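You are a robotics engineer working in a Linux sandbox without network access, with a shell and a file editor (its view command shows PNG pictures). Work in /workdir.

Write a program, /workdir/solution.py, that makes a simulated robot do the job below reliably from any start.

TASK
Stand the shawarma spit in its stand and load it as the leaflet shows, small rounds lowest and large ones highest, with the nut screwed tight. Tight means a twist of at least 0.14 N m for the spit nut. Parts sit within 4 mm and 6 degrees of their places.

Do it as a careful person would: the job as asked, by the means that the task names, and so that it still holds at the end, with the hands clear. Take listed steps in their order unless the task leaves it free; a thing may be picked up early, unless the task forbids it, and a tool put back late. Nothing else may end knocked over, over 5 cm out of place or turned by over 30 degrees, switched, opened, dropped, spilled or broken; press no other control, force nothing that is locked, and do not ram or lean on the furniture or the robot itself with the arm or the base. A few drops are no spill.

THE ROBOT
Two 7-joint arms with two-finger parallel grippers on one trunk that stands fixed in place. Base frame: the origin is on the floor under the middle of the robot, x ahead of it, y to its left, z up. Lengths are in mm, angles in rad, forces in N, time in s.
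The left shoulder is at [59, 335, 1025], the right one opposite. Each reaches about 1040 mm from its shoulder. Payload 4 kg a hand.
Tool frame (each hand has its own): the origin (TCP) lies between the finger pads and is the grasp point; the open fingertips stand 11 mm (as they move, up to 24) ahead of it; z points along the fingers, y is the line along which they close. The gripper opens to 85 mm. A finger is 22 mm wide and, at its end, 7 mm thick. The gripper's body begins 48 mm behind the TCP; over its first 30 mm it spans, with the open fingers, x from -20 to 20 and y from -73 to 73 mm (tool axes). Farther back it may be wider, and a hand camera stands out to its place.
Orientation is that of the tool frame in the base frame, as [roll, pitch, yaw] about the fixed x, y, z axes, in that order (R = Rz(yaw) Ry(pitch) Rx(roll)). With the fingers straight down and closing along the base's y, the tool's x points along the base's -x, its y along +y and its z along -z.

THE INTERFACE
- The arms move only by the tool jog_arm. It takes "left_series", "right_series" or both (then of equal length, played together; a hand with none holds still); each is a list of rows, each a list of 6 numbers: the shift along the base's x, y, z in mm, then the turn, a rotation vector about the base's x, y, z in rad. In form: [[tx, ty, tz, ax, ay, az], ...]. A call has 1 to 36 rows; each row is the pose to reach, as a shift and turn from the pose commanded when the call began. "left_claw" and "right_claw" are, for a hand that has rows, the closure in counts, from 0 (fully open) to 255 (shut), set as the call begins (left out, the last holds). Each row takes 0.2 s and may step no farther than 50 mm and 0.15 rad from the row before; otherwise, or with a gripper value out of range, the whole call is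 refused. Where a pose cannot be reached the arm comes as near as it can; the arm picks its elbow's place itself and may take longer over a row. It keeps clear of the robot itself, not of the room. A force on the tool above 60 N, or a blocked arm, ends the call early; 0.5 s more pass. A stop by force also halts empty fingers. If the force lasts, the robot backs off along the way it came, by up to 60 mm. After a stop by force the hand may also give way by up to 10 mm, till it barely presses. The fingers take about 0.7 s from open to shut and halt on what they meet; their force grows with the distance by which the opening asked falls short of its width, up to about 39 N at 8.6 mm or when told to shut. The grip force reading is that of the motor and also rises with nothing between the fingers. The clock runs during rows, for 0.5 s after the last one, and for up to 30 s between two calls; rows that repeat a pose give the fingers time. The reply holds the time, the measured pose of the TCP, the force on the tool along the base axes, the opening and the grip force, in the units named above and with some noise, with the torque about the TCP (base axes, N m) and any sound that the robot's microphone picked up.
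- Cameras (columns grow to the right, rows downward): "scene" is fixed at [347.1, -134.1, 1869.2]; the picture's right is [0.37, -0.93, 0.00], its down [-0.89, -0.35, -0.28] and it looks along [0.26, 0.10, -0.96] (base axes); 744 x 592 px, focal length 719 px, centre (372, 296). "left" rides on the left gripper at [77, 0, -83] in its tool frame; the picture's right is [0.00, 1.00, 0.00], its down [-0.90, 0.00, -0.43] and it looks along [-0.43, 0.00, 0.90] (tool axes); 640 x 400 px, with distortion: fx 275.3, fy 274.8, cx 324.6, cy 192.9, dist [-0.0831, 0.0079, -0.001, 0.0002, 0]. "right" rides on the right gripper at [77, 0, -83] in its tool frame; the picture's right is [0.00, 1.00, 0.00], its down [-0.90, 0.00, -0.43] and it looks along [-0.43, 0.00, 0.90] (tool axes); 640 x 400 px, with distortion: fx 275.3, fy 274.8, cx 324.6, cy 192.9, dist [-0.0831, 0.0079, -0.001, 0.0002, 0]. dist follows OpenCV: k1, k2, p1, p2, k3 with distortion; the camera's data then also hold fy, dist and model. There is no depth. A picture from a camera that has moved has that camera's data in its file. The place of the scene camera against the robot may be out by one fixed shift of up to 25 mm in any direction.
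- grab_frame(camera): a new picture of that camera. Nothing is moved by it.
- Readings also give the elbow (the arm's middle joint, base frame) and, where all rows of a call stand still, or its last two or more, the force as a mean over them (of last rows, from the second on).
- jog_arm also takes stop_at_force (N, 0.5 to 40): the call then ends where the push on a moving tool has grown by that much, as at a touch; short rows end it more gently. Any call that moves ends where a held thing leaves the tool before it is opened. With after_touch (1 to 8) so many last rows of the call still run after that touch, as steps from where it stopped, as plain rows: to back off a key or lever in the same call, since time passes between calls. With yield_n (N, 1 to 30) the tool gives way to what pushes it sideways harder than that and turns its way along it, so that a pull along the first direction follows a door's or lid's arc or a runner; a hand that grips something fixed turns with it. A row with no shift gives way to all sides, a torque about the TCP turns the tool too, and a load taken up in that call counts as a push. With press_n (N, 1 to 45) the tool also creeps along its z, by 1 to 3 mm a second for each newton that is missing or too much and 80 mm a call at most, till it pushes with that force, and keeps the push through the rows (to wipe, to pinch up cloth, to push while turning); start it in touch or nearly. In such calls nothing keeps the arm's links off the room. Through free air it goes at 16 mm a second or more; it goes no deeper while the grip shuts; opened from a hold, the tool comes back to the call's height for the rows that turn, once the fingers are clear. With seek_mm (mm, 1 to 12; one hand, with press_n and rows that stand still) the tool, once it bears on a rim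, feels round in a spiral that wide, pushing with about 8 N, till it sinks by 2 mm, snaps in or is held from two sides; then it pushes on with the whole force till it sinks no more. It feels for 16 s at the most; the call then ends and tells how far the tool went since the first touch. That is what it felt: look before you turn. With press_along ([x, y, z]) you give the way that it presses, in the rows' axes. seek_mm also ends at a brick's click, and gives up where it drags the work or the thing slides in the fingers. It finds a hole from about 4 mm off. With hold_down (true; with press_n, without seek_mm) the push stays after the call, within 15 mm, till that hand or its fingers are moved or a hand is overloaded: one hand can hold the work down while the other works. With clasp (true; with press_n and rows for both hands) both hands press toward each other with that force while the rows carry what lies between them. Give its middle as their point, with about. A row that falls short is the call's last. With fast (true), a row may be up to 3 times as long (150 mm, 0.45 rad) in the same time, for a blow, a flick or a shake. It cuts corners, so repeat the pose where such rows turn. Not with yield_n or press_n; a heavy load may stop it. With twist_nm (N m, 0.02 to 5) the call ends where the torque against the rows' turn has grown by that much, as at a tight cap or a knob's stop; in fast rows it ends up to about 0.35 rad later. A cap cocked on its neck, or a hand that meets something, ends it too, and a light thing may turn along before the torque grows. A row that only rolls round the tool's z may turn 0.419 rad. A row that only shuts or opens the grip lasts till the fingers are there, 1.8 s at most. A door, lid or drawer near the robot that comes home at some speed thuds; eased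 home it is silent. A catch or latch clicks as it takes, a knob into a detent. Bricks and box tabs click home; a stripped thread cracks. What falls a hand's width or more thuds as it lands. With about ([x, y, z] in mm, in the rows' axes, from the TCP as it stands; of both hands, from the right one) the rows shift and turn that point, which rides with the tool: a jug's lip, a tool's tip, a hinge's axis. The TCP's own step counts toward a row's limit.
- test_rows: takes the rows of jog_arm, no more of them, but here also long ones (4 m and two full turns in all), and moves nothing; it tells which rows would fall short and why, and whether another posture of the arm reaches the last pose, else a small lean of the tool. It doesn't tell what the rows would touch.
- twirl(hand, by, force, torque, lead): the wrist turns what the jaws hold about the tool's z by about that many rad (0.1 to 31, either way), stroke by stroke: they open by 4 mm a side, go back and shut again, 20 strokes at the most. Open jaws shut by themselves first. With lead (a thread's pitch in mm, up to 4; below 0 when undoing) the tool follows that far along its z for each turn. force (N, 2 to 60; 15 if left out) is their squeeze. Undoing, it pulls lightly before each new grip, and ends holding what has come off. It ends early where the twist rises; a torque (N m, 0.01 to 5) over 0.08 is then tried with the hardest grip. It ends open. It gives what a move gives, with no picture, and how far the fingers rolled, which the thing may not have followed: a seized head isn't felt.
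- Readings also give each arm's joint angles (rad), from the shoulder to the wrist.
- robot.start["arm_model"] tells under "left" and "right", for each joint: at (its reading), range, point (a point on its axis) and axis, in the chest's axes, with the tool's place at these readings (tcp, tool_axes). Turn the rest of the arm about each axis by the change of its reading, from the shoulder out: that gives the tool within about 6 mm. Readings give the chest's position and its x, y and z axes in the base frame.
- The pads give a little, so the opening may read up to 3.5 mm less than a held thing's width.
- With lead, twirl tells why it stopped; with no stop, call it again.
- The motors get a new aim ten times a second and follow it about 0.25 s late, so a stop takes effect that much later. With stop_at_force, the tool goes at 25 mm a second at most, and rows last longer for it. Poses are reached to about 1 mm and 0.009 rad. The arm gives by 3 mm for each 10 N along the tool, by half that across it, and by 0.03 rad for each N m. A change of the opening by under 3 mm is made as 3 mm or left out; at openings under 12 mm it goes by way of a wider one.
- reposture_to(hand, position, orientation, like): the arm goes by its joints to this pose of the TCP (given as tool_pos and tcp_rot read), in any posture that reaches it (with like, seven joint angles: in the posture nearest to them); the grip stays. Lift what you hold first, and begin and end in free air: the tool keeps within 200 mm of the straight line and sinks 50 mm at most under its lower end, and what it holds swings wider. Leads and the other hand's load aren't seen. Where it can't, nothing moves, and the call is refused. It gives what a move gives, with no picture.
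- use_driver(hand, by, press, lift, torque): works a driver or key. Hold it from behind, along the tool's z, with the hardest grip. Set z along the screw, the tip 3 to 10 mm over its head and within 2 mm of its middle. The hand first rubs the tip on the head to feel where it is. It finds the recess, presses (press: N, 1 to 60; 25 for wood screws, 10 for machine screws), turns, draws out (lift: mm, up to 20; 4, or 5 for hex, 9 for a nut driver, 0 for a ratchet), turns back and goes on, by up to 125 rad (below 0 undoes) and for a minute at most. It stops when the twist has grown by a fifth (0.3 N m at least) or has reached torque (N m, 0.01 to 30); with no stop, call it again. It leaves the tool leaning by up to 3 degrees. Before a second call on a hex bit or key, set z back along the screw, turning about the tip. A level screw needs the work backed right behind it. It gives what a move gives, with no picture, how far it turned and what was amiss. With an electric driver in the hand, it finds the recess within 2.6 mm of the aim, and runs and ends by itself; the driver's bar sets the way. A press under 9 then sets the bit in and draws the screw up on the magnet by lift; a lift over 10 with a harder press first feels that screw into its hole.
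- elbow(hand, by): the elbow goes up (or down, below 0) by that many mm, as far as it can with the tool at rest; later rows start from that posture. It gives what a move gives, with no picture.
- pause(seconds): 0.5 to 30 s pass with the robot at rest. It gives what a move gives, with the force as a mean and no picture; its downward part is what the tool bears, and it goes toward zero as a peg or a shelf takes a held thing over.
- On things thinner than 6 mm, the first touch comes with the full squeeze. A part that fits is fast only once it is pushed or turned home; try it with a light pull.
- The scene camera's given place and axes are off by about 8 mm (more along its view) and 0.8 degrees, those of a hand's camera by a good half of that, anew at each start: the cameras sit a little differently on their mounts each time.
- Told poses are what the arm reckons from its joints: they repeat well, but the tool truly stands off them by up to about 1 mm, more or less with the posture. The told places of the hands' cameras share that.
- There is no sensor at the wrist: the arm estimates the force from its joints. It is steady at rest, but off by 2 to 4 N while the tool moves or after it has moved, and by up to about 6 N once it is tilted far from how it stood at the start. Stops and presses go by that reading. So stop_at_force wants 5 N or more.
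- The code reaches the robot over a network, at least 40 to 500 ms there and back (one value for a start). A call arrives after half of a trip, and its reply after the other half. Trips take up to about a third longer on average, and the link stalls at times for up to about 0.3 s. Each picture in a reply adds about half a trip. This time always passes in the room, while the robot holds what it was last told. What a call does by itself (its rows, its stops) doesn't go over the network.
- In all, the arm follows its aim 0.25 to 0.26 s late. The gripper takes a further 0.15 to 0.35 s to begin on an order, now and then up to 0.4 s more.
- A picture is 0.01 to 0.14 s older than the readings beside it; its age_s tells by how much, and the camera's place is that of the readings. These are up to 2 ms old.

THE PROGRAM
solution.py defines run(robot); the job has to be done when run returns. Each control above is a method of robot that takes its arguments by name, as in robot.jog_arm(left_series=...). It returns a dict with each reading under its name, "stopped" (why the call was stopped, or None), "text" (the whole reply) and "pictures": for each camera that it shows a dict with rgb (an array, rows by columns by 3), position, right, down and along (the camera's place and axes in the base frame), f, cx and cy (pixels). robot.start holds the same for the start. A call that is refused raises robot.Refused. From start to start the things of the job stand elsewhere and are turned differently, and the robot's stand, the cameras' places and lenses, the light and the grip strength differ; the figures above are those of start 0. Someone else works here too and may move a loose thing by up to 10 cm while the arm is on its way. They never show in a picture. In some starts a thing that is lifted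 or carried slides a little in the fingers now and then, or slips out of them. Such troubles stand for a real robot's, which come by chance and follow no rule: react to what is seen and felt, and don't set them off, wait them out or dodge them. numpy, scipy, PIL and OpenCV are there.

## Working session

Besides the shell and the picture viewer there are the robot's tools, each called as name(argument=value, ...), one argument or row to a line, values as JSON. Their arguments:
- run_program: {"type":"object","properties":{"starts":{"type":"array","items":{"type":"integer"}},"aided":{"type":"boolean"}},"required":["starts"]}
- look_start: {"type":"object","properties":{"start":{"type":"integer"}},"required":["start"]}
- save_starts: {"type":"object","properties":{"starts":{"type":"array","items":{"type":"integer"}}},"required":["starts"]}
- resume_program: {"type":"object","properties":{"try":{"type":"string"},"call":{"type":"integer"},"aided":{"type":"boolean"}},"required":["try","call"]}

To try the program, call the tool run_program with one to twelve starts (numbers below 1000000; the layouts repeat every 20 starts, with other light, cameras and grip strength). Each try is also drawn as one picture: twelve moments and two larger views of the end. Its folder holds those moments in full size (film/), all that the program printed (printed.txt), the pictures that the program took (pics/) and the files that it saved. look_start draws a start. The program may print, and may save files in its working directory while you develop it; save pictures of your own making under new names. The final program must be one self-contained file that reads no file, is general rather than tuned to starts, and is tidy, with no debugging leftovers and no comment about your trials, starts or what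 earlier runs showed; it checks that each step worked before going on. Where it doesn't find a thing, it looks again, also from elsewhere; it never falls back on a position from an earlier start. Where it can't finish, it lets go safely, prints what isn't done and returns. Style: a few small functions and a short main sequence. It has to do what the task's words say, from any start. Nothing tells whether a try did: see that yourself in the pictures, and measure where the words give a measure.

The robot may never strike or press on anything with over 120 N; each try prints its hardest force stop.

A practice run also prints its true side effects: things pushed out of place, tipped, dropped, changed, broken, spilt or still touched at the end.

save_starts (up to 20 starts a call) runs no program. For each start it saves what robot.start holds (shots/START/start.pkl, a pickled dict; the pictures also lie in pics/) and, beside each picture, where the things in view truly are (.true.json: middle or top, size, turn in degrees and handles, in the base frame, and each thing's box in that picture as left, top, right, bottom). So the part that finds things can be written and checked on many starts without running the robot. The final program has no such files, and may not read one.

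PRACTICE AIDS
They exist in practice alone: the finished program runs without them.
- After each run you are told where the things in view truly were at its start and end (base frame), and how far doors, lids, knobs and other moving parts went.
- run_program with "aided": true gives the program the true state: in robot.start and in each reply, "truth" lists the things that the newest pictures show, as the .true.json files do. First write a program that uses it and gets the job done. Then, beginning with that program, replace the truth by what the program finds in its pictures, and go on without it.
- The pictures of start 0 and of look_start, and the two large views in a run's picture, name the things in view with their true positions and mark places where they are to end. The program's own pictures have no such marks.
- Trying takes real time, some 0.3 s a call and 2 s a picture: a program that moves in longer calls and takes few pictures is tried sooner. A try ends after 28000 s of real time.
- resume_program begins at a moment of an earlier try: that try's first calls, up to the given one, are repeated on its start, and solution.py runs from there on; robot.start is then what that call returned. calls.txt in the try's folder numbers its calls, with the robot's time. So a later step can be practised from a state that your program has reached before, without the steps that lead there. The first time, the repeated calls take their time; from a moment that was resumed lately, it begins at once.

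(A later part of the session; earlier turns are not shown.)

```bash
cd /workdir; ls; ls src dev; wc -l src/*.py; cat dev/mk.sh; cat src/p1.py
```

```text
__pycache__
dev
pics
runs
shots
solution.py
src
src_bak_ctx_0712
src_old1
start0
v
dev:
base.py
cal.pkl
cal0.pkl
cal1.pkl
cal2.pkl
cal3.pkl
cam.py
e1.py
e10.py
e11.py
e2.py
e3.py
e4.py
e5.py
e6.py
e7.py
e8.py
e9.py
f1.py
f2.py
f3.py
f4.py
f5.py
f6.py
f7.py
f8.py
fallen1.pkl
fallen2.pkl
fallen3.pkl
fallen_data.py
ff0.pkl
ff1.pkl
kin.py
mk.sh
mont.py
mounts.pkl
moves.py
n1.py
n10.py
n11.py
n12.py
n2.py
n3.py
n4.py
n5.py
n6.py
n7.py
n8.py
n9.py
old.py
rv.py
shots.py
slides.py
t1.png
t1.py
t10.py
t11.py
t12.py
t13.py
t14.py
t15.py
t16.py
t17.py
t18.py
t19.py
t2.py
t20.py
t21.py
t22.py
t23.py
t3.py
t4.py
t5.py
t6.py
t7.py
t8.py
t9.py
util.py
vis.py

src:
dbg.py
p1.py
p2.py
p3.py
p4.py
   68 src/dbg.py
  376 src/p1.py
  167 src/p2.py
  203 src/p3.py
  327 src/p4.py
 1141 total
#!/bin/bash
cd /workdir
if [ "$1" = final ]; then cat src/p[1-9].py > solution.py; else cat src/p[1-9].py src/dbg.py $2 > solution.py; fi
python3 -m py_compile solution.py && python3 -m pyflakes solution.py 2>/dev/null; wc -l solution.py
"""Stand the shawarma spit in its stand and load it as the leaflet shows.

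Lengths are in mm and directions in degrees. The pose of a thing is two rows: its middle and its axis.
Things are found by matching their outlines to the pictures of the two hand cameras.
"""
import collections
import contextlib
import copy
import itertools

import cv2
import numpy as np
from scipy.optimize import least_squares
from scipy.spatial.transform import Rotation

AXES = np.eye(3)
FLAT, UP = AXES[:2], AXES[2]


class Mishap(Exception):
    """Something did not go as it should."""


def require(condition, complaint):
    if not condition:
        raise Mishap(complaint)


# ---------------------------------------------------------------- geometry

def dot(a, b):
    return np.einsum('...i,...i', a, b)


def unit(v):
    return v / (np.sqrt(dot(v, v))[..., None] + 1e-12)


def heading(azimuth):
    a = np.radians(azimuth)
    return np.stack([np.cos(a), np.sin(a), 0 * a], -1)


def turn(vector):
    return Rotation.from_rotvec(vector).as_matrix()


def aligning(a, b):
    """The shortest turn that takes the direction a to b."""
    return turn(unit(np.cross(a, b)) * np.arccos(np.clip(a @ b, -1, 1)))


def posed(middle, axis=UP):
    return np.stack(np.broadcast_arrays(middle, axis), -2).astype(float)


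def leeway(shifts, tilts=()):
    """The ways in which a pose may stray, from vectors for its middle and vectors for its axis."""
    return np.array([[shift, 0 * UP] for shift in shifts] + [[0 * UP, tilt] for tilt in tilts], float)


def strayed(poses, amounts, spread):
    poses = poses + np.tensordot(amounts, spread, 1)
    return posed(poses[..., 0, :], unit(poses[..., 1, :]))


def spokes(axis, count):
    """Unit vectors all round an axis."""
    first = unit(np.cross(axis, [0.8, 0.1, 0.6]))
    angle = np.linspace(0, 2 * np.pi, count, endpoint=False)[:, None]
    return np.cos(angle) * first + np.sin(angle) * np.cross(axis, first)


def grid(low, high, step):
    lines = [np.arange(a, b + step / 2, step) for a, b in zip(low, high)]
    return np.stack(np.meshgrid(*lines, indexing='ij'), -1).reshape(-1, 3)


def clearance(points, bodies):
    """How far points lie outside the nearest of some cylinders, each given as (radius, height, pose)."""
    least = np.full(points.shape[:-1], np.inf)
    for radius, height, (middle, axis) in bodies:
        along = (points - middle) @ axis
        across = np.sqrt(abs(dot(points - middle, points - middle) - along ** 2))
        least = np.minimum(least, np.maximum(abs(along) - height / 2, across - radius))
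    return least


# ---------------------------------------------------------------- shapes
# edges(poses, eye) gives points on the edges that show from the eye, and the edges' directions there.

class Part:
    """A turned body with a hole along its axis; the profile lists (radius, height) of its rings."""

    def __init__(self, name, profile, hole, tint, squeeze=0):
        self.name, self.profile, self.hole, self.tint, self.squeeze = name, np.array(profile, float), hole, tint, squeeze
        self.radius, self.height = self.profile[:, 0].max(), np.ptp(self.profile[:, 1])

    def edges(self, poses, eye, count=24):
        middle, axis = poses[..., :1, :], poses[..., 1:, :]
        out = spokes(axis, count)
        sight = unit(eye - middle - self.radius * out)
        face, flank = dot(axis, sight), dot(out, sight)
        normal = np.stack([abs(face), -np.sign(face) * flank], -1)
        ring = self.profile[(normal @ self.profile.T).argmax(-1)]
        return (middle + ring[..., :1] * out + ring[..., 1:] * axis,
                np.cross(normal[..., :1] * out + normal[..., 1:] * axis, sight))

    def details(self, poses, eye, count=48):
        """The outline and the mouth of the hole."""
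        middle, axis = poses[..., :1, :], poses[..., 1:, :]
        points, along = Part.edges(self, poses, eye, count)
        out = spokes(axis, count // 2)
        mouth = middle + np.sign(dot(eye - middle, axis))[..., None] * axis * self.height / 2 + self.hole * out
        return np.concatenate([points, mouth], -2), np.concatenate([along, np.cross(axis, out)], -2)


class Mirror(Part):
    """A part of bare steel that lies askew and takes on the colour of its neighbours; its hole tells it."""

    def edges(self, poses, eye):
        return self.details(poses, eye, 24)


class Rod:
    """The sides of a stepped rod; each stretch is (radius, from, to) along its axis."""
    tint = None

    def __init__(self, *stretches):
        self.rings = np.array([(side * radius, height) for radius, low, high in stretches
                               for height in np.linspace(low, high, 8) for side in (-1, 1)])

    def edges(self, poses, eye):
        middle, axis = poses[..., :1, :], poses[..., 1:, :]
        points = middle + self.rings[:, :1] * unit(np.cross(axis, eye - middle)) + self.rings[:, 1:] * axis
        return points, np.broadcast_to(axis, points.shape)

    details = edges


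class Square:
    """A level square; its axis runs along a side."""
    tint = None

    def __init__(self, side):
        self.side = side

    def edges(self, poses, eye):
        middle, axis = poses[..., :1, :], poses[..., 1:, :]
        along = np.concatenate([axis, np.cross(UP, axis), -axis, np.cross(axis, UP)], -2).repeat(8, -2)
        offset = np.tile(np.linspace(-0.38, 0.38, 8), 4)[:, None]
        return middle + self.side * (np.cross(along, UP) / 2 + offset * along), along

    details = edges


class Pads:
    """The edges of the open fingers' pads, in the tool frame."""
    tint = None
    lines = np.array([[(11, 44, -24), (11, 44, 4)], [(11, 49, -24), (11, 49, 4)], [(-11, 42.6, -24), (-11, 42.6, 2)],
                      [(-5, 42.6, 10.5), (5, 42.6, 10.5)], [(11, 44.6, -27), (11, 48, -27)], [(11, 43, 7), (11, 48, 7)]])

    def edges(self, poses, eye):
        start, end = np.r_[self.lines, self.lines * [1, -1, 1]].swapaxes(0, 1)
        points = poses[..., :1, :] + np.linspace(start, end, 5).reshape(-1, 3)
        return points, np.broadcast_to(np.tile(unit(end - start), (5, 1)), points.shape)

    details = edges


def slab(radius, height, bevel):
    return [(radius - bevel * k, side * (height / 2 - bevel * (1 - k))) for side in (-1, 1) for k in (0, 1)]


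CHICKEN, CREAM, STEEL, TEAL = (0.48, -0.46), (0.13, -0.14), (0.04, -0.05), (-0.32, 0.14)  # log red and blue over green
PLATE = Part('foot plate', slab(41, 6, 0.5), 6.5, STEEL)
SMALL = Part('small round', slab(42.5, 14, 2.5), 6.5, CHICKEN, 10)
FAT = Part('fat round', slab(47.5, 14, 2.5), 6.5, CREAM, 10.5)
MEDIUM = Part('medium round', slab(52.5, 14, 2.5), 6.5, CHICKEN, 10)
LARGE = Part('large round', slab(62.5, 14, 2.5), 6.5, CHICKEN, 9)
ONION = Part('onion half', [(26.5, -10), (27, -3), (25.5, 1), (22, 5), (17, 8), (10, 10)], 7, (0.55, 0.08), 49)
TOMATO = Part('tomato', [(12, -17), (19, -13.5), (24, -8), (26.5, -2.5), (26.5, 2.5), (24, 8), (19, 13.5), (12, 17)],
              7, (0.92, -0.33), 48.5)
COLLAR = Part('top collar', slab(17.5, 12, 0.5), 6.7, STEEL)
NUT = Part('spit nut', slab(13.3, 15, 1), 4.2, (0.22, -0.85))
ROUNDS = [PLATE, SMALL, SMALL, FAT, MEDIUM, MEDIUM, MEDIUM, FAT, LARGE, LARGE, LARGE]  # in the leaflet's order
TOPS = [ONION, TOMATO, COLLAR, NUT]

MIRRORS = {PLATE: Mirror(PLATE.name, PLATE.profile, PLATE.hole, None)}
RIM, SOCKET, HOLDER = Part('rim of the tray', [(85.5, 0)], 84, STEEL), Square(32), Square(54)
FLANGE = Part('flange of the spit', slab(13, 6, 0.5), 5, None)  # the pose of the spit is that of its flange
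SHOULDER, TIP = 217, 231  # heights on the spit
SHAFT = Rod((5, 20, 110), (5, 120, 210))


# ---------------------------------------------------------------- pictures

CAMERA = np.array([77.0, 0.0, -83.0])  # the hand camera in the tool frame
CAMERA_AXES = np.array([[0, 1, 0], [-0.903, 0, -0.43], [-0.43, 0, 0.903]])
MOUNT = np.outer([1, 0, 0], -CAMERA_AXES @ CAMERA)


class View:
    """A picture with the place and the lens of its camera."""

    def __init__(self, picture, tool, mount, grey):
        u, _, vt = np.linalg.svd(np.array([picture['right'], picture['down'], picture['along']], float))
        self.picture, self.tool, self.told_axes = picture, tool, u @ vt
        self.lens = np.array([[picture['f'], 0, picture['cx']], [0, picture['fy'], picture['cy']], [0, 0, 1]], float)
        self.dist = np.array(picture['dist'], float)
        self.remount(mount)
        self.rgb, self.grey = picture['rgb'], grey
        self.smooth = cv2.GaussianBlur(self.rgb.astype(np.float32), (0, 0), 0.7)
        self.dark = 0.45 * np.median(self.smooth.max(-1))
        dy, dx = np.gradient(self.smooth, axis=(0, 1))
        flow = cv2.GaussianBlur(np.dstack([dot(dx, dx) - dot(dy, dy), 2 * dot(dx, dy), dot(dx, dx) + dot(dy, dy)]), (0, 0), 1.2)
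        self.contours = flow[..., :2] / (flow[..., 2:] + 60)  # cosine and sine of twice the gradient's angle

    def remount(self, mount):
        """Place the camera; mount holds the TCP in its frame, the error of its axes and the error of its arm."""
        self.axes = turn(mount[1]).T @ self.told_axes
        self.eye = self.tool - mount[0] @ self.axes + mount[2]

    def project(self, points):
        local = (points - self.eye) @ self.axes.T
        x, y = (np.clip(local[..., k] / np.maximum(local[..., 2], 1), -2, 2) for k in (0, 1))
        k1, k2, p1, p2, k3 = self.dist
        r = x * x + y * y
        gain = 1 + r * (k1 + r * (k2 + r * k3)) + 2 * (p1 * y + p2 * x)
        return np.stack([x * gain + p2 * r, y * gain + p1 * r], -1) * self.lens.diagonal()[:2] + self.lens[:2, 2]

    def trace(self, points, along):
        """Where edges lie in the picture, and the way across them."""
        pixels = self.project(points)
        return pixels, unit(self.project(points + 0.5 * along) - pixels)[..., ::-1] * [1, -1]

    def holds(self, pixels):
        return ((pixels > 2) & (pixels < np.array(self.rgb.shape[1::-1]) - 3)).all(-1)

    def tints(self, points):
        """The tint at points, regardless of brightness, and their colour."""
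        colour = sample(self.smooth, self.project(points))
        return np.log((colour[..., ::2] + 8) / (colour[..., 1:2] + 8)) - self.grey, colour

    def likeness(self, tint, points):
        """How well points match a tint; glare may be anything, and what is dark is the gripper."""
        if tint is None:
            return 1
        seen, colour = self.tints(points)
        miss = seen - np.clip(seen @ tint / np.dot(tint, tint), 0.7, 1.4)[..., None] * np.array(tint)
        match = np.exp(-dot(miss, miss) / (0.1 + 0.12 * np.hypot(*tint)) ** 2)
        return np.maximum(match * (colour[..., 0] + colour[..., 2] > 2 * self.dark), 0.8 * (colour[..., 1] > 240))

    def change(self, earlier, points):
        """How much the colour at points has changed since an earlier view, from 0 to 1."""
        ratio = (self.tints(points)[1] + 20) / (earlier.tints(points)[1] + 20)
        return np.minimum(abs(np.log(ratio)).max(-1) / 0.15, 1)

    def since(self, earlier):
        """This view with those contours faded that an earlier one from the same place had too."""
        view = copy.copy(self)
        view.contours = self.contours - 0.85 * earlier.contours
        return view


def sample(image, pixels):
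    return cv2.remap(image, pixels.astype(np.float32), None, cv2.INTER_LINEAR, borderMode=cv2.BORDER_REPLICATE)


def evidence(shape, poses, view):
    """Per pose, how much of the shape's outline shows in the shape's colour, and how much lies in the picture."""
    points, along = shape.edges(poses, view.eye)
    pixels, across = view.trace(points, along)
    x, y = across[..., 0], across[..., 1]
    match = dot(sample(view.contours, pixels), np.stack([x * x - y * y, 2 * x * y], -1))
    match *= view.likeness(shape.tint, 0.75 * points + 0.25 * poses[:, :1])
    inside = view.holds(pixels)
    return np.stack([(match * inside).mean(-1), inside.mean(-1)], -1)


def ranked(shape, poses, views, keep):
    """The poses that match best, with their scores; poor ones are dropped picture by picture."""
    sums = np.zeros((len(poses), 2))
    for count, view in enumerate(views, 1):
        sums += np.concatenate([evidence(shape, some, view) for some in np.array_split(poses, len(poses) // 2000 + 1)])
        best = np.argsort(-(sums[:, 0] + 0.3) / (sums[:, 1] + 1))[:max(3000, len(poses) // (2 if count > 1 else 1))]
        poses, sums = poses[best], sums[best]
    scores = sums[:, 0] / np.maximum(sums[:, 1], 0.4 * len(views))
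    best = np.argsort(-scores)[:keep]
    return poses[best], scores[best]


def search(shape, guesses, views, spread):
    """The best pose near any of the guesses, and its score; the rows of spread are the ways in which it may stray."""
    random = np.random.default_rng(0)
    poses, scores = ranked(shape, guesses, views, 40)
    for scale in (1, 0.6, 0.3):
        strays = strayed(poses, scale * random.normal(size=(15, len(poses), len(spread))), spread)
        poses, scores = ranked(shape, np.concatenate([poses, *strays]), views, 40)
    return fit(shape, poses[0], views, spread), scores[0]


def nearest_edges(view, pixels, across, reach):
    """The colour steps next to the given pixels, and how much each is to be trusted."""
    steps = np.arange(-reach - 1, reach + 1.01, 0.25)
    line = sample(view.smooth, pixels[:, None] + steps[:, None] * across[:, None])
    slope, steps = np.linalg.norm(line[:, 4:] - line[:, :-4], axis=-1), steps[2:-2]
    peak = np.pad((slope[:, 1:-1] >= slope[:, 2:]) & (slope[:, 1:-1] >= slope[:, :-2]), ((0, 0), (1, 1)))
    best = (peak * np.sqrt(slope) * np.exp(-(steps / reach) ** 2)).argmax(1)
    trust = (peak * slope ** 2 / (slope ** 2 + 64))[np.arange(len(best)), best] * view.holds(pixels)
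    return pixels + steps[best, None] * across, trust


def fit(shape, guess, views, spread):
    """Settle a pose on the edges that lie next to its own."""
    def misses(change, found):
        gaps = [trust * dot(view.project(shape.details(strayed(guess, change, spread), view.eye)[0]) - pixels, across)
                for view, across, pixels, trust in found]
        return np.concatenate(gaps + [0.3 * change])

    change = np.zeros(len(spread))
    for reach in (4, 3, 2):
        traces = [(view, *view.trace(*shape.details(strayed(guess, change, spread), view.eye))) for view in views]
        found = [(view, across, *nearest_edges(view, pixels, across, reach)) for view, pixels, across in traces]
        change = least_squares(misses, change, loss='cauchy', f_scale=reach / 4, max_nfev=10, args=(found,)).x
    return strayed(guess, change, spread)


def ray_gaps(a, b, rays_a, rays_b):
    """For pairs of rays from two views: by how many pixels they miss each other, and where they meet."""
    rays_a, rays_b, base = rays_a @ a.axes, rays_b @ b.axes, b.eye - a.eye
    normal = np.cross(rays_a, rays_b)
    far_a, far_b = (dot(np.cross(base, rays), normal) / (dot(normal, normal) + 1e-12) for rays in (rays_b, rays_a))
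    return a.lens[0, 0] * (unit(normal) @ base) / np.hypot(far_a, far_b), a.eye + far_a[:, None] * rays_a, np.minimum(far_a, far_b)


def shared_marks(views):
    """For each two views, the rays to the marks that both show."""
    sift, marks = cv2.SIFT_create(1500, contrastThreshold=0.015, enable_precise_upscale=True), []
    for view in views:
        spots, looks = sift.detectAndCompute(cv2.cvtColor(view.rgb, cv2.COLOR_RGB2GRAY), None)
        flat = cv2.undistortPointsIter(np.array([[spot.pt] for spot in spots]), view.lens, view.dist, None, None, (3, 30, 1e-9))
        marks.append((view, unit(np.c_[flat[:, 0], np.ones(len(flat))]), looks))
    for (a, rays_a, looks_a), (b, rays_b, looks_b) in itertools.combinations(marks, 2):
        pairs = [(p.queryIdx, p.trainIdx) for p, q in cv2.BFMatcher().knnMatch(looks_a, looks_b, 2) if p.distance < 0.7 * q.distance]
        i, j = np.array(pairs, int).reshape(-1, 2).T
        gap, _, far = ray_gaps(a, b, rays_a[i], rays_b[j])
        good = (abs(gap) < 12) & (far > 140) & (far < 900)
        yield a, b, rays_a[i[good]], rays_b[j[good]]


def seen_tcp(views):
    """Where the TCP lies in the frame of a camera, told from the fingers that show in all of its views."""
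    picture = dict(views[0].picture, rgb=np.median([view.rgb for view in views], 0), **dict(zip(('right', 'down', 'along'), CAMERA_AXES)))
    guesses = around(posed(0 * UP), (16, 16, 26), 1.6, CAMERA_AXES)
    return CAMERA_AXES @ (find('gripper', Pads(), guesses, [View(picture, 0 * UP, MOUNT, 0)], leeway(AXES))[0] - CAMERA)


def calibrate(left, right):
    """Find how the two cameras sit on their mounts; also gives the places of the marks that they saw."""
    shared, tcps = list(shared_marks(left + right)), [seen_tcp(left), seen_tcp(right)]

    def mounts(errors):
        return np.stack([tcps, 0.008 * errors[:6].reshape(2, 3), np.outer([0.6, -0.6], errors[6:])], 1)

    def gaps(errors):
        for views, mount in zip((left, right), mounts(errors)):
            for view in views:
                view.remount(mount)
        return np.concatenate([ray_gaps(*pair)[0] for pair in shared])

    errors = np.zeros(9)
    for scale in (2, 0.3):
        errors = least_squares(lambda e: np.r_[gaps(e), np.tile(0.1 * e, 16)], errors, loss='cauchy', f_scale=scale).x
    agree = abs(gaps(errors)) < 0.5
    return mounts(errors), np.concatenate([ray_gaps(*pair)[1] for pair in shared])[agree]
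```

```bash
cd /workdir; cat src/p2.py
```

```text
# ---------------------------------------------------------------- finding the things

WORKTOP = np.array([[380.0, -540.0], [860.0, 540.0]])  # the corners of what the hands look over


def worktop(height, step):
    return grid((*WORKTOP[0], height), (*WORKTOP[1], height), step)


def around(pose, reach, step, axes=AXES):
    """Poses like this one within a box; reach is counted along the rows of axes."""
    return posed(pose[0] + grid(-np.array(reach), reach, step) @ axes, pose[1])


def clear_of(poses, other, distance):
    return poses[np.linalg.norm(poses[:, 0, :2] - other[0, :2], axis=1) > distance]


def find(name, shape, guesses, views, spread, least=0.3):
    pose, score = search(shape, guesses, views, spread)
    require(score > least, f'the {name} is not to be seen')
    return pose


def find_square(name, shape, middle, views):
    guesses = np.concatenate([around(posed(middle, heading(yaw)), (4, 4, 2), 2) for yaw in range(-45, 45, 4)])
    return find(name, shape, guesses, views, leeway(AXES, 0.02 * FLAT))


def find_stand(views, marks):
    """The pose of the top of the stand's socket."""
    low = np.percentile(marks[((marks[:, :2] > WORKTOP[0]) & (marks[:, :2] < WORKTOP[1])).all(1), 2], 8)
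    rim = find('tray', RIM, posed(worktop(low + 20, 6)), views, leeway(np.diag([3, 3, 5])))
    return find_square('stand', SOCKET, rim[0] + 15 * UP, views)


def find_spit(bench):
    return find('spit', SHAFT, posed(worktop(bench.table + 37, 4)), bench.views, leeway(2 * FLAT, 0.01 * FLAT))


def rack_places(bench):
    """Poses on the floors of the racks, with their axes along the racks."""
    floor = worktop(bench.table + 6, 4)
    rows = floor.reshape(-1, len(np.unique(floor[:, 1])), 3)
    teal = np.mean([view.likeness(TEAL, rows) * view.holds(view.project(rows)) for view in bench.views], 0) > 0.1
    count, labels = cv2.connectedComponents(cv2.dilate(teal.astype(np.uint8), np.ones((7, 7))))
    for spots in (rows[teal & (labels == label)] for label in range(1, count)):
        if len(spots) > 200:
            a, b, c, _ = np.c_[cv2.boxPoints(cv2.minAreaRect(spots[:, :2].astype(np.float32))), np.full(4, bench.table + 6)]
            short, long = sorted((a - b, c - b), key=np.linalg.norm)
            along, across = np.meshgrid(np.linspace(0, 1, 130), np.linspace(0.25, 0.75, 11))
            yield posed(b + along.reshape(-1, 1) * long + across.reshape(-1, 1) * short, unit(long))


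def find_racked(bench, parts):
    """Those of the parts that stand in the racks, as (part, pose). The best match claims its slot first."""
    matches, found = [], []
    for part in dict.fromkeys(parts):
        poses, scores = ranked(part, bench.racks + [part.radius * UP, 0 * UP], bench.views, 300)
        matches += [(part is PLATE, -score, part, pose) for pose, score in zip(poses, scores) if score > 0.15]
    wanted = list(parts)
    for _, _, part, pose in sorted(matches, key=lambda match: match[:2]):
        if part in wanted and all(abs((pose[0] - other[0]) @ other[1]) > 25 for _, other in found):
            wanted.remove(part)
            found.append((part, fit(part, pose, bench.views, leeway(2 * FLAT))))
    return found


def in_rack(bench, pose):
    """Whether a round stands upright and square in a rack."""
    nearest = bench.racks[np.linalg.norm(bench.racks[:, 0] - pose[0], axis=1).argmin()]
    return abs(pose[1] @ nearest[1]) > 0.999 and np.linalg.norm((pose - nearest)[0, :2]) < 15


def find_parts(bench, parts):
    """Where the parts are, as (part, pose); those that do not show are left out."""
    found = find_racked(bench, [part for part in parts if part in ROUNDS])
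    for part in (part for part in parts if part in TOPS):
        guesses = clear_of(posed(worktop(bench.table + part.height / 2, 4)), bench.holder, 35)
        pose, score = search(part, guesses, bench.views, leeway(2 * FLAT))
        if score > 0.3:
            found.append((part, pose))
    return found


def cylinders(found):
    return [(part.radius, part.height, pose) for part, pose in found]


def obstacles(bench, found):
    """Cylinders around the table, the fittings, the stack and the parts that are found."""
    posts = [(2000, 0, bench.spit), (86, 20, bench.spit), (6, 37 + TIP, bench.spit), (23, 34, bench.holder),
             (LARGE.radius, bench.top - bench.table, bench.spit)] + [(8, 31, pose) for pose in bench.racks[::23]]
    return [(radius, 2 * height, posed(np.r_[pose[0, :2], bench.table])) for radius, height, pose in posts] + cylinders(found)


def new_spots(bench, part, others):
    """The places where the table has most taken on the colour of a round since the first survey."""
    spots = grid((*WORKTOP[0] - [0, 80], bench.table + part.height / 2), (*WORKTOP[1] + [100, 80], bench.table + part.radius + 30), 5)
    rows, votes, counts = spots.reshape(len(np.unique(spots[:, 0])), -1, 3), 0, 1
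    for view, first in zip(bench.views, bench.first_views):
        inside = view.holds(view.project(rows))
        votes, counts = votes + inside * view.change(first, rows) * view.likeness(part.tint, rows), counts + inside
    spots = spots[np.argsort(-(votes / counts).ravel())[:60000]]
    return spots[clearance(spots, obstacles(bench, others)) > 2][:12000]


def find_fallen(bench, shape, others):
    """The pose of a round that has come to rest anywhere among the other things."""
    middles, random = np.repeat(new_spots(bench, shape, others), 80, 0), np.random.default_rng(0)
    guesses = posed(middles + random.uniform(-2.5, 2.5, middles.shape), unit(random.normal(size=middles.shape) * [1, 1, 1.5]))
    rims = guesses[:, :1] + shape.radius * spokes(guesses[:, 1:], 10)
    resting = abs(rims[..., 2].min(1) - bench.table - 21) < 21
    guesses = guesses[resting][clearance(rims[resting], cylinders(others)).min(1) > -4]
    views, spread = [view.since(first) for view, first in zip(bench.views, bench.first_views)], leeway(3 * AXES, 0.07 * AXES)
    pose, _ = search(shape, guesses, views, spread)
    return search(shape, pose[None], bench.views, spread / 2)


def with_fallen(bench, parts, found):
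    """What is found, headed by the next round wherever it has fallen; the poorest match of its kind is in doubt."""
    part, shape = parts[0], MIRRORS.get(parts[0], parts[0])
    doubtful = [pose for other, pose in found if other is part][parts.count(part) - 1:]
    others = [(other, pose) for other, pose in found if not any(pose is each for each in doubtful)]
    pose, score = find_fallen(bench, shape, others)
    to_beat = [0.3] + [ranked(shape, each[None], bench.views, 1)[1][0] + 0.05 for each in doubtful]
    return [(part, pose)] + others if score > max(to_beat) else found


def find_again(bench, arm, part, pose):
    """The pose of a part from close by; it may have been moved on the table, or stand askew."""
    if abs(pose[1] @ arm.axes[:, 1]) < 0.5:  # the camera looks at its face
        return find(part.name, part, clear_of(around(pose, (110, 110, 0), 2.5), bench.holder, 35), [arm.look()], leeway(1.5 * FLAT))
    across = unit(np.cross(arm.axes[:, 2] * [1, 1, 0], pose[1]))
    along = np.cross(pose[1], across)
    spread = leeway([2 * along, 1.5 * pose[1]], [0.04 * across, 0.06 * along])
    guesses = strayed(pose, np.array(list(itertools.product(range(-10, 11), range(-5, 6), range(-3, 4), range(-4, 5)))), spread)
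    return find(part.name, part, guesses, bench.look(), spread, 0.2)


def find_held(bench, arm, part, held):
    """The pose of a part in the tool frame; it may have slid or pivoted between the pads."""
    require(arm.holding, f'the {part.name} slipped out of the fingers')
    frame, pose = arm.axes.T, arm.absolute(held)
    if part in ROUNDS:
        guesses, views, spread = around(pose, (42, 0, 30), 1.5, frame), bench.look(), leeway(frame[::2])
    elif part is NUT:  # the fingers hide it from the other hand
        guesses, views, spread = around(pose, (8, 8, 0), 1), [arm.look()], leeway(FLAT)
    else:
        guesses, views, spread = around(pose, (15, 0, 15), 1, frame), bench.look(), leeway(frame * [[1], [0.3], [1]], 0.02 * frame[::2])
    return arm.relative(find(part.name, part, guesses, views, spread, 0.2))


def find_held_spit(arm, watcher, held):
    """The pose of the spit in the tool frame; it may have slid down between the pads."""
    pose, frame = arm.absolute(held), np.array([np.cross(UP, arm.axes[:, 1]), arm.axes[:, 1], UP])
    pose[0] -= 20 * UP
    return arm.relative(find('flange', FLANGE, around(pose, (4, 0, 26), 1, frame), [watcher.look()], leeway(frame[::2]), 0.2))


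def on_stack(bench, part, views):
    """Whether the part shows on top of the stack; the nut stays above it till it is screwed down."""
    seat = posed(np.r_[bench.spit[0, :2], bench.top + part.height / 2])
    pose, score = search(part, around(seat, (3, 3, 18), 1.5), views, leeway(AXES))
    return score > 0.2 and (part is NUT or abs(pose[0, 2] - seat[0, 2]) < 7)
```

```bash
cd /workdir; cat src/p3.py; cat src/dbg.py
```

```text
# ---------------------------------------------------------------- the arms

# Places of the hand as (x, y outward, z), with its heading inward, its tilt from straight down and its roll.
HOME = (580, 270, 1080), 15, 65
SURVEY = [((560, 270, 1110), 10, 30), ((500, 220, 1110), 20, 40, 55), ((500, 340, 1110), 0, 40, -55),
          ((660, 360, 1090), 10, 20, -55), ((680, 210, 1090), 20, 25, 55), ((640, 420, 1090), 55, 40),
          ((560, 180, 1110), -25, 35)]
WRIST_DOWN, WRIST_UP = (0.1, 0.1, 0.1, 1.7, -0.1, 0.8, 0.1), (0.1, 0.1, 0.1, 2.3, 0.6, -0.45, -0.4)  # joint angles
SHOULDER_JOINT, OPEN = (59, 335, 1025), 85


class Arm:
    """One arm with its gripper and its camera. A stance is a place of the tool with the tool's axes."""

    def __init__(self, robot, side):
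        self.robot, self.side, self.sign = robot, side, 1 if side == 'left' else -1
        self.reply, self.mount, self.grey = robot.start, MOUNT, np.zeros(2)
        self.opening, self.way_back = OPEN, []

    def read(self, name):
        return np.array(self.reply[f'{self.side}_{name}'])

    @property
    def place(self):
        return self.read('tool_pos')

    @property
    def axes(self):
        return Rotation.from_euler('xyz', self.read('tcp_rot')).as_matrix()

    @property
    def holding(self):
        return self.read('gripper_width') > self.opening + 1.3

    def own(self, x, y, z):
        return np.array([x, self.sign * y, z], float)

    def inward(self, angle):
        return heading(-self.sign * angle)

    def leaning(self, inward, tilt, roll=0):
        ahead, sine, cosine = self.inward(inward), np.sin(np.radians(tilt)), np.cos(np.radians(tilt))
        x, z = cosine * ahead + sine * UP, sine * ahead - cosine * UP
        return np.column_stack([x, np.cross(z, x), z]) @ turn(-self.sign * np.radians(roll) * UP)

    def stance(self, place, *angles):
        return self.own(*place), self.leaning(*angles)

    def move(self, *way, step=40, **options):
        """Go through the stances; tells whether the tool came to the last one unhindered."""
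        path = [(self.place, self.axes)]
        for place, axes in way:
            start, start_axes = path[-1]
            swing = Rotation.from_matrix(axes @ start_axes.T).as_rotvec()
            count = int(max(np.linalg.norm(place - start) / step, np.linalg.norm(swing) / 0.12)) + 1
            path += [(start + k / count * (place - start), turn(k / count * swing) @ start_axes) for k in range(1, count + 1)]
        for first in range(1, len(path), 36):
            part = path[first:first + 36]
            rows = [np.r_[place - self.place, Rotation.from_matrix(axes @ self.axes.T).as_rotvec()].tolist() for place, axes in part]
            self.reply = self.robot.jog_arm(**{f'{self.side}_series': rows, f'{self.side}_claw': round(255 - 3 * self.opening)}, **options)
            if self.reply['stopped'] or np.linalg.norm(self.place - part[-1][0]) > 6:
                return False
        return True

    def go(self, *way, **options):
        require(self.move(*way, **options), f'the {self.side} hand did not get where it was to go')

    def shift(self, vector, **options):
        return self.move((self.place + vector, self.axes), **options)

    def settle(self, place, axes):
        """Go to a stance as exactly as the arm can."""
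        for _ in range(3):
            self.go((place, axes), step=20)
            if np.linalg.norm((self.place - place)[:2]) < 0.7:
                return

    def grip(self, opening):
        self.opening = float(opening)
        self.shift(0 * UP)

    def carry(self, name, *way, **options):
        """Go on with a thing in the hand, and keep the way back."""
        for stance in way:
            self.way_back.insert(0, (self.place, self.axes))
            arrived = self.move(stance, **options)
            require(self.holding, f'the {name} slipped out of the fingers')
            require(arrived, f'the way of the {name} is blocked')

    def release(self, opening, back):
        self.way_back = []
        self.grip(min(opening, OPEN))
        self.go((self.place + back, self.axes), step=15)

    def put_back(self):
        """Take what the hand still holds back to where it came from, and let go."""
        if self.holding and self.way_back:
            self.move(*self.way_back[:-1], step=20)
            self.move(self.way_back[-1], step=4, stop_at_force=10)
        if self.holding or self.way_back:
            self.release(self.read('gripper_width') + 12, -45 * self.axes[:, 2])

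    def reposture(self, stance, joints):
        """Unwind the arm on its way to a stance; where it finds no way, it tries a little higher."""
        for lift in (0, 15, 30, 45):
            if np.abs(self.read('joint angles') - joints).max() > 0.7:
                with contextlib.suppress(self.robot.Refused):
                    self.reply = self.robot.reposture_to(hand=self.side, position=(stance[0] + lift * UP).tolist(), like=list(joints),
                                                         orientation=Rotation.from_matrix(stance[1]).as_euler('xyz').tolist())

    def home(self):
        """Rise and go home with the empty hand."""
        home = self.stance(*HOME)
        if np.linalg.norm(self.place - home[0]) > 10:
            self.move((np.r_[self.place[:2], max(self.place[2], 1060)], self.axes), home)
        self.reposture(home, WRIST_UP)

    def look(self):
        return View(self.robot.grab_frame(camera=self.side)['pictures'][self.side], self.place, self.mount, self.grey)

    def survey(self):
        """Pictures of this side of the table from many directions."""
        self.opening = OPEN
        self.reposture(self.stance(*SURVEY[0]), WRIST_DOWN)
        views = []
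        for stance in SURVEY:
            self.go(self.stance(*stance))
            views.append(self.look())
        self.go(self.stance(*SURVEY[0]))
        self.reposture(self.stance(*HOME), WRIST_UP)
        return views

    def relative(self, pose):
        """A pose in the tool frame."""
        return posed(pose[0] - self.place, pose[1]) @ self.axes

    def absolute(self, held):
        return held @ self.axes.T + [self.place, 0 * UP]


class Bench:
    """The two arms and what they know of the table."""

    def __init__(self, robot):
        self.left, self.right = self.arms = Arm(robot, 'left'), Arm(robot, 'right')
        self.first_views, self.views, self.found, self.loaded = [], [], [], []
        self.table = self.socket = self.holder = self.racks = None

    @property
    def spit(self):
        """The pose of the spit when it stands in the stand."""
        return posed(self.socket[0] + 3 * UP)

    @property
    def top(self):
        return self.socket[0, 2] + 6 + sum(part.height for part in self.loaded)

    def hands_for(self, place):
        """The arm that works on this side, and the one that watches."""
        return self.arms if place[1] > 0 else self.arms[::-1]

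    def look(self):
        return [arm.look() for arm in self.arms]

    def survey(self):
        left, right = (arm.survey() for arm in self.arms)
        self.views = [view for pair in zip(left, right) for view in pair]
        return left, right

    def get_bearings(self):
        """Calibrate both cameras on what they see, and find the stand, the spit's holder and the racks."""
        for arm in self.arms:
            arm.go((arm.own(420, 330, 1150), arm.axes))
        sets = self.survey()
        mounts, marks = calibrate(*sets)
        for arm, views, mount in zip(self.arms, sets, mounts):
            spots = worktop(np.median(marks[:, 2]), 20)[:, None]
            arm.mount = mount
            arm.grey = arm.grey + np.median(np.concatenate([view.tints(spots)[0][view.holds(view.project(spots))] for view in views]), 0)
            for view in views:
                view.grey = arm.grey
        self.first_views, self.socket = self.views, find_stand(self.views, marks)
        self.table = self.socket[0, 2] - 34
        self.holder = find_square('holder', HOLDER, find_spit(self)[0] - 33 * UP, self.views)
        self.racks = np.concatenate(list(rack_places(self)))

    def clear_hands(self):
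        for arm in self.arms:
            with contextlib.suppress(Mishap):
                arm.put_back()
        for arm in self.arms:
            arm.home()

    def watch(self, arm):
        """Let an arm look down on the spit."""
        axes = arm.leaning(45, 70)
        place = self.spit[0] + (TIP + 227) * UP - 160 * arm.inward(45) - axes @ CAMERA
        if np.linalg.norm(arm.place - place) > 10:
            arm.opening = OPEN
            arm.home()
            arm.go((place, axes))


# ---- development logging
import pickle, time, traceback, inspect
np.set_printoptions(precision=2, suppress=True, linewidth=220)
_S = dict(f=None, n=0, views=[], truth={}, clock=0, bench=None)
def log(*a):
    if _S['f'] is None: _S['f'] = open('log.txt', 'w')
    __builtins__['print'](*a, file=_S['f'], flush=True) if isinstance(__builtins__, dict) else __builtins__.print(*a, file=_S['f'], flush=True)
_print = print
def print(*a):
    _print(*a); log('PRINT', *a)
def _where(skip=('go', 'move', 'shift', 'settle', 'grip', 'find', 'search', '_search', '_fit', 'call', '_look', 'look', 'carry', 'release', '<listcomp>', '<genexpr>')):
    f = inspect.currentframe().f_back.f_back
    while f and f.f_code.co_name in skip: f = f.f_back
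    return f'{f.f_code.co_name}:{f.f_lineno}'
class _Spy:
    def __init__(s, r): s.r = r; s.start = r.start; s.Refused = r.Refused
    def __getattr__(s, name):
        def call(**k):
            _S['n'] += 1
            try: r = getattr(s.r, name)(**k)
            except s.Refused as e: log('REFUSED', name, e); raise
            _S['clock'] = r.get('clock', _S['clock'])
            if r.get('truth'): _S['truth'] = r['truth']
            if name != 'grab_frame':
                sd = k.get('hand') or ('left' if 'left_series' in k else 'right')
                ex = [l[:110] for l in r['text'].split('\n') if 'heard' in l or 'out of reach' in l]
                log(f"{_S['n']:4d} {r['clock']:6.1f} {name[:3]} {_where():22s} {sd[0]}", np.array(r[sd + '_tool_pos']), 'F', np.array(r[sd + '_wrist_force']).round(0), 'w', r[sd + '_gripper_width'], r[sd + '_grasp_force'],
                    'q', np.array(r[sd + '_joint angles']).round(1), ('STOP ' + r['stopped'][:100]) if r['stopped'] else '', *ex)
            return r
        return call
_look0, _search0, _run0 = Arm.look, search, run
def _look(self):
    v = _look0(self); v.n = _S['n']
    _S['views'].append(dict(n=_S['n'], side=self.side, tool=self.place, axes=self.axes, opening=self.opening, where=_where(), truth=_S['truth']))
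    pickle.dump(dict(views=_S['views'], cal={a.side: (a.mount, a.grey) for a in _S['bench'].arms}), open('views.pkl', 'wb'))
    return v
Arm.look = _look
def _search(shape, guesses, views, spread, *a, **k):
    t = time.time(); pose, score = _search0(shape, guesses, views, spread, *a, **k)
    name = getattr(shape, 'name', type(shape).__name__); note = ''
    key = 'shawarma' if name in ('Spike', 'Rod') or 'flange' in name else name.split()[-1] if name.split()[0] in ('top', 'spit') else name.split()[0]
    T = sorted([x for x in _S['truth'] if key in x['name']], key=lambda x: np.linalg.norm(np.array(x['centre']) - pose[0]))
    if T: note = f"true {T[0]['centre']} tilt {T[0]['tilt']} err {(pose[0] - T[0]['centre'] + (100 * pose[1] if key == 'shawarma' else 0)).round(1)}"
    if name == 'Spike': note += f' tip {pose[0] + TIP * pose[1]}'
    log(f'     see {_where():18s} {name}', pose[0].round(1), pose[1], f'score {score:.2f}', [getattr(v, 'n', 0) for v in views[:2]], f'{time.time() - t:.1f}s', note)
    return pose, score
search = _search
_init0 = Bench.__init__
def _init(self, robot): _init0(self, robot); _S['bench'] = self
Bench.__init__ = _init
_parts0 = find_parts
def find_parts(*a, **k):
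    found = _parts0(*a, **k)
    for e in found: log('     found', e[0].name, e[1][0].round(1), e[1][1])
    return found
_stroke0, _knurls0 = stroke, knurls
def _T(key):
    t = [x for x in _S['truth'] if key in x['name']]
    return (t[0]['centre'], t[0]['yaw'], t[0].get('foot_top_z')) if t else None
def stroke(*a):
    t = _stroke0(*a); log('     twist', round(t, 2), _T('nut'), _T('shaw')); return t
def knurls(*a):
    r = _knurls0(*a); log('     phase', round(np.degrees(r[1]))); return r
def run(robot):
    try: _run0(_Spy(robot))
    except BaseException: log(traceback.format_exc()); raise
```

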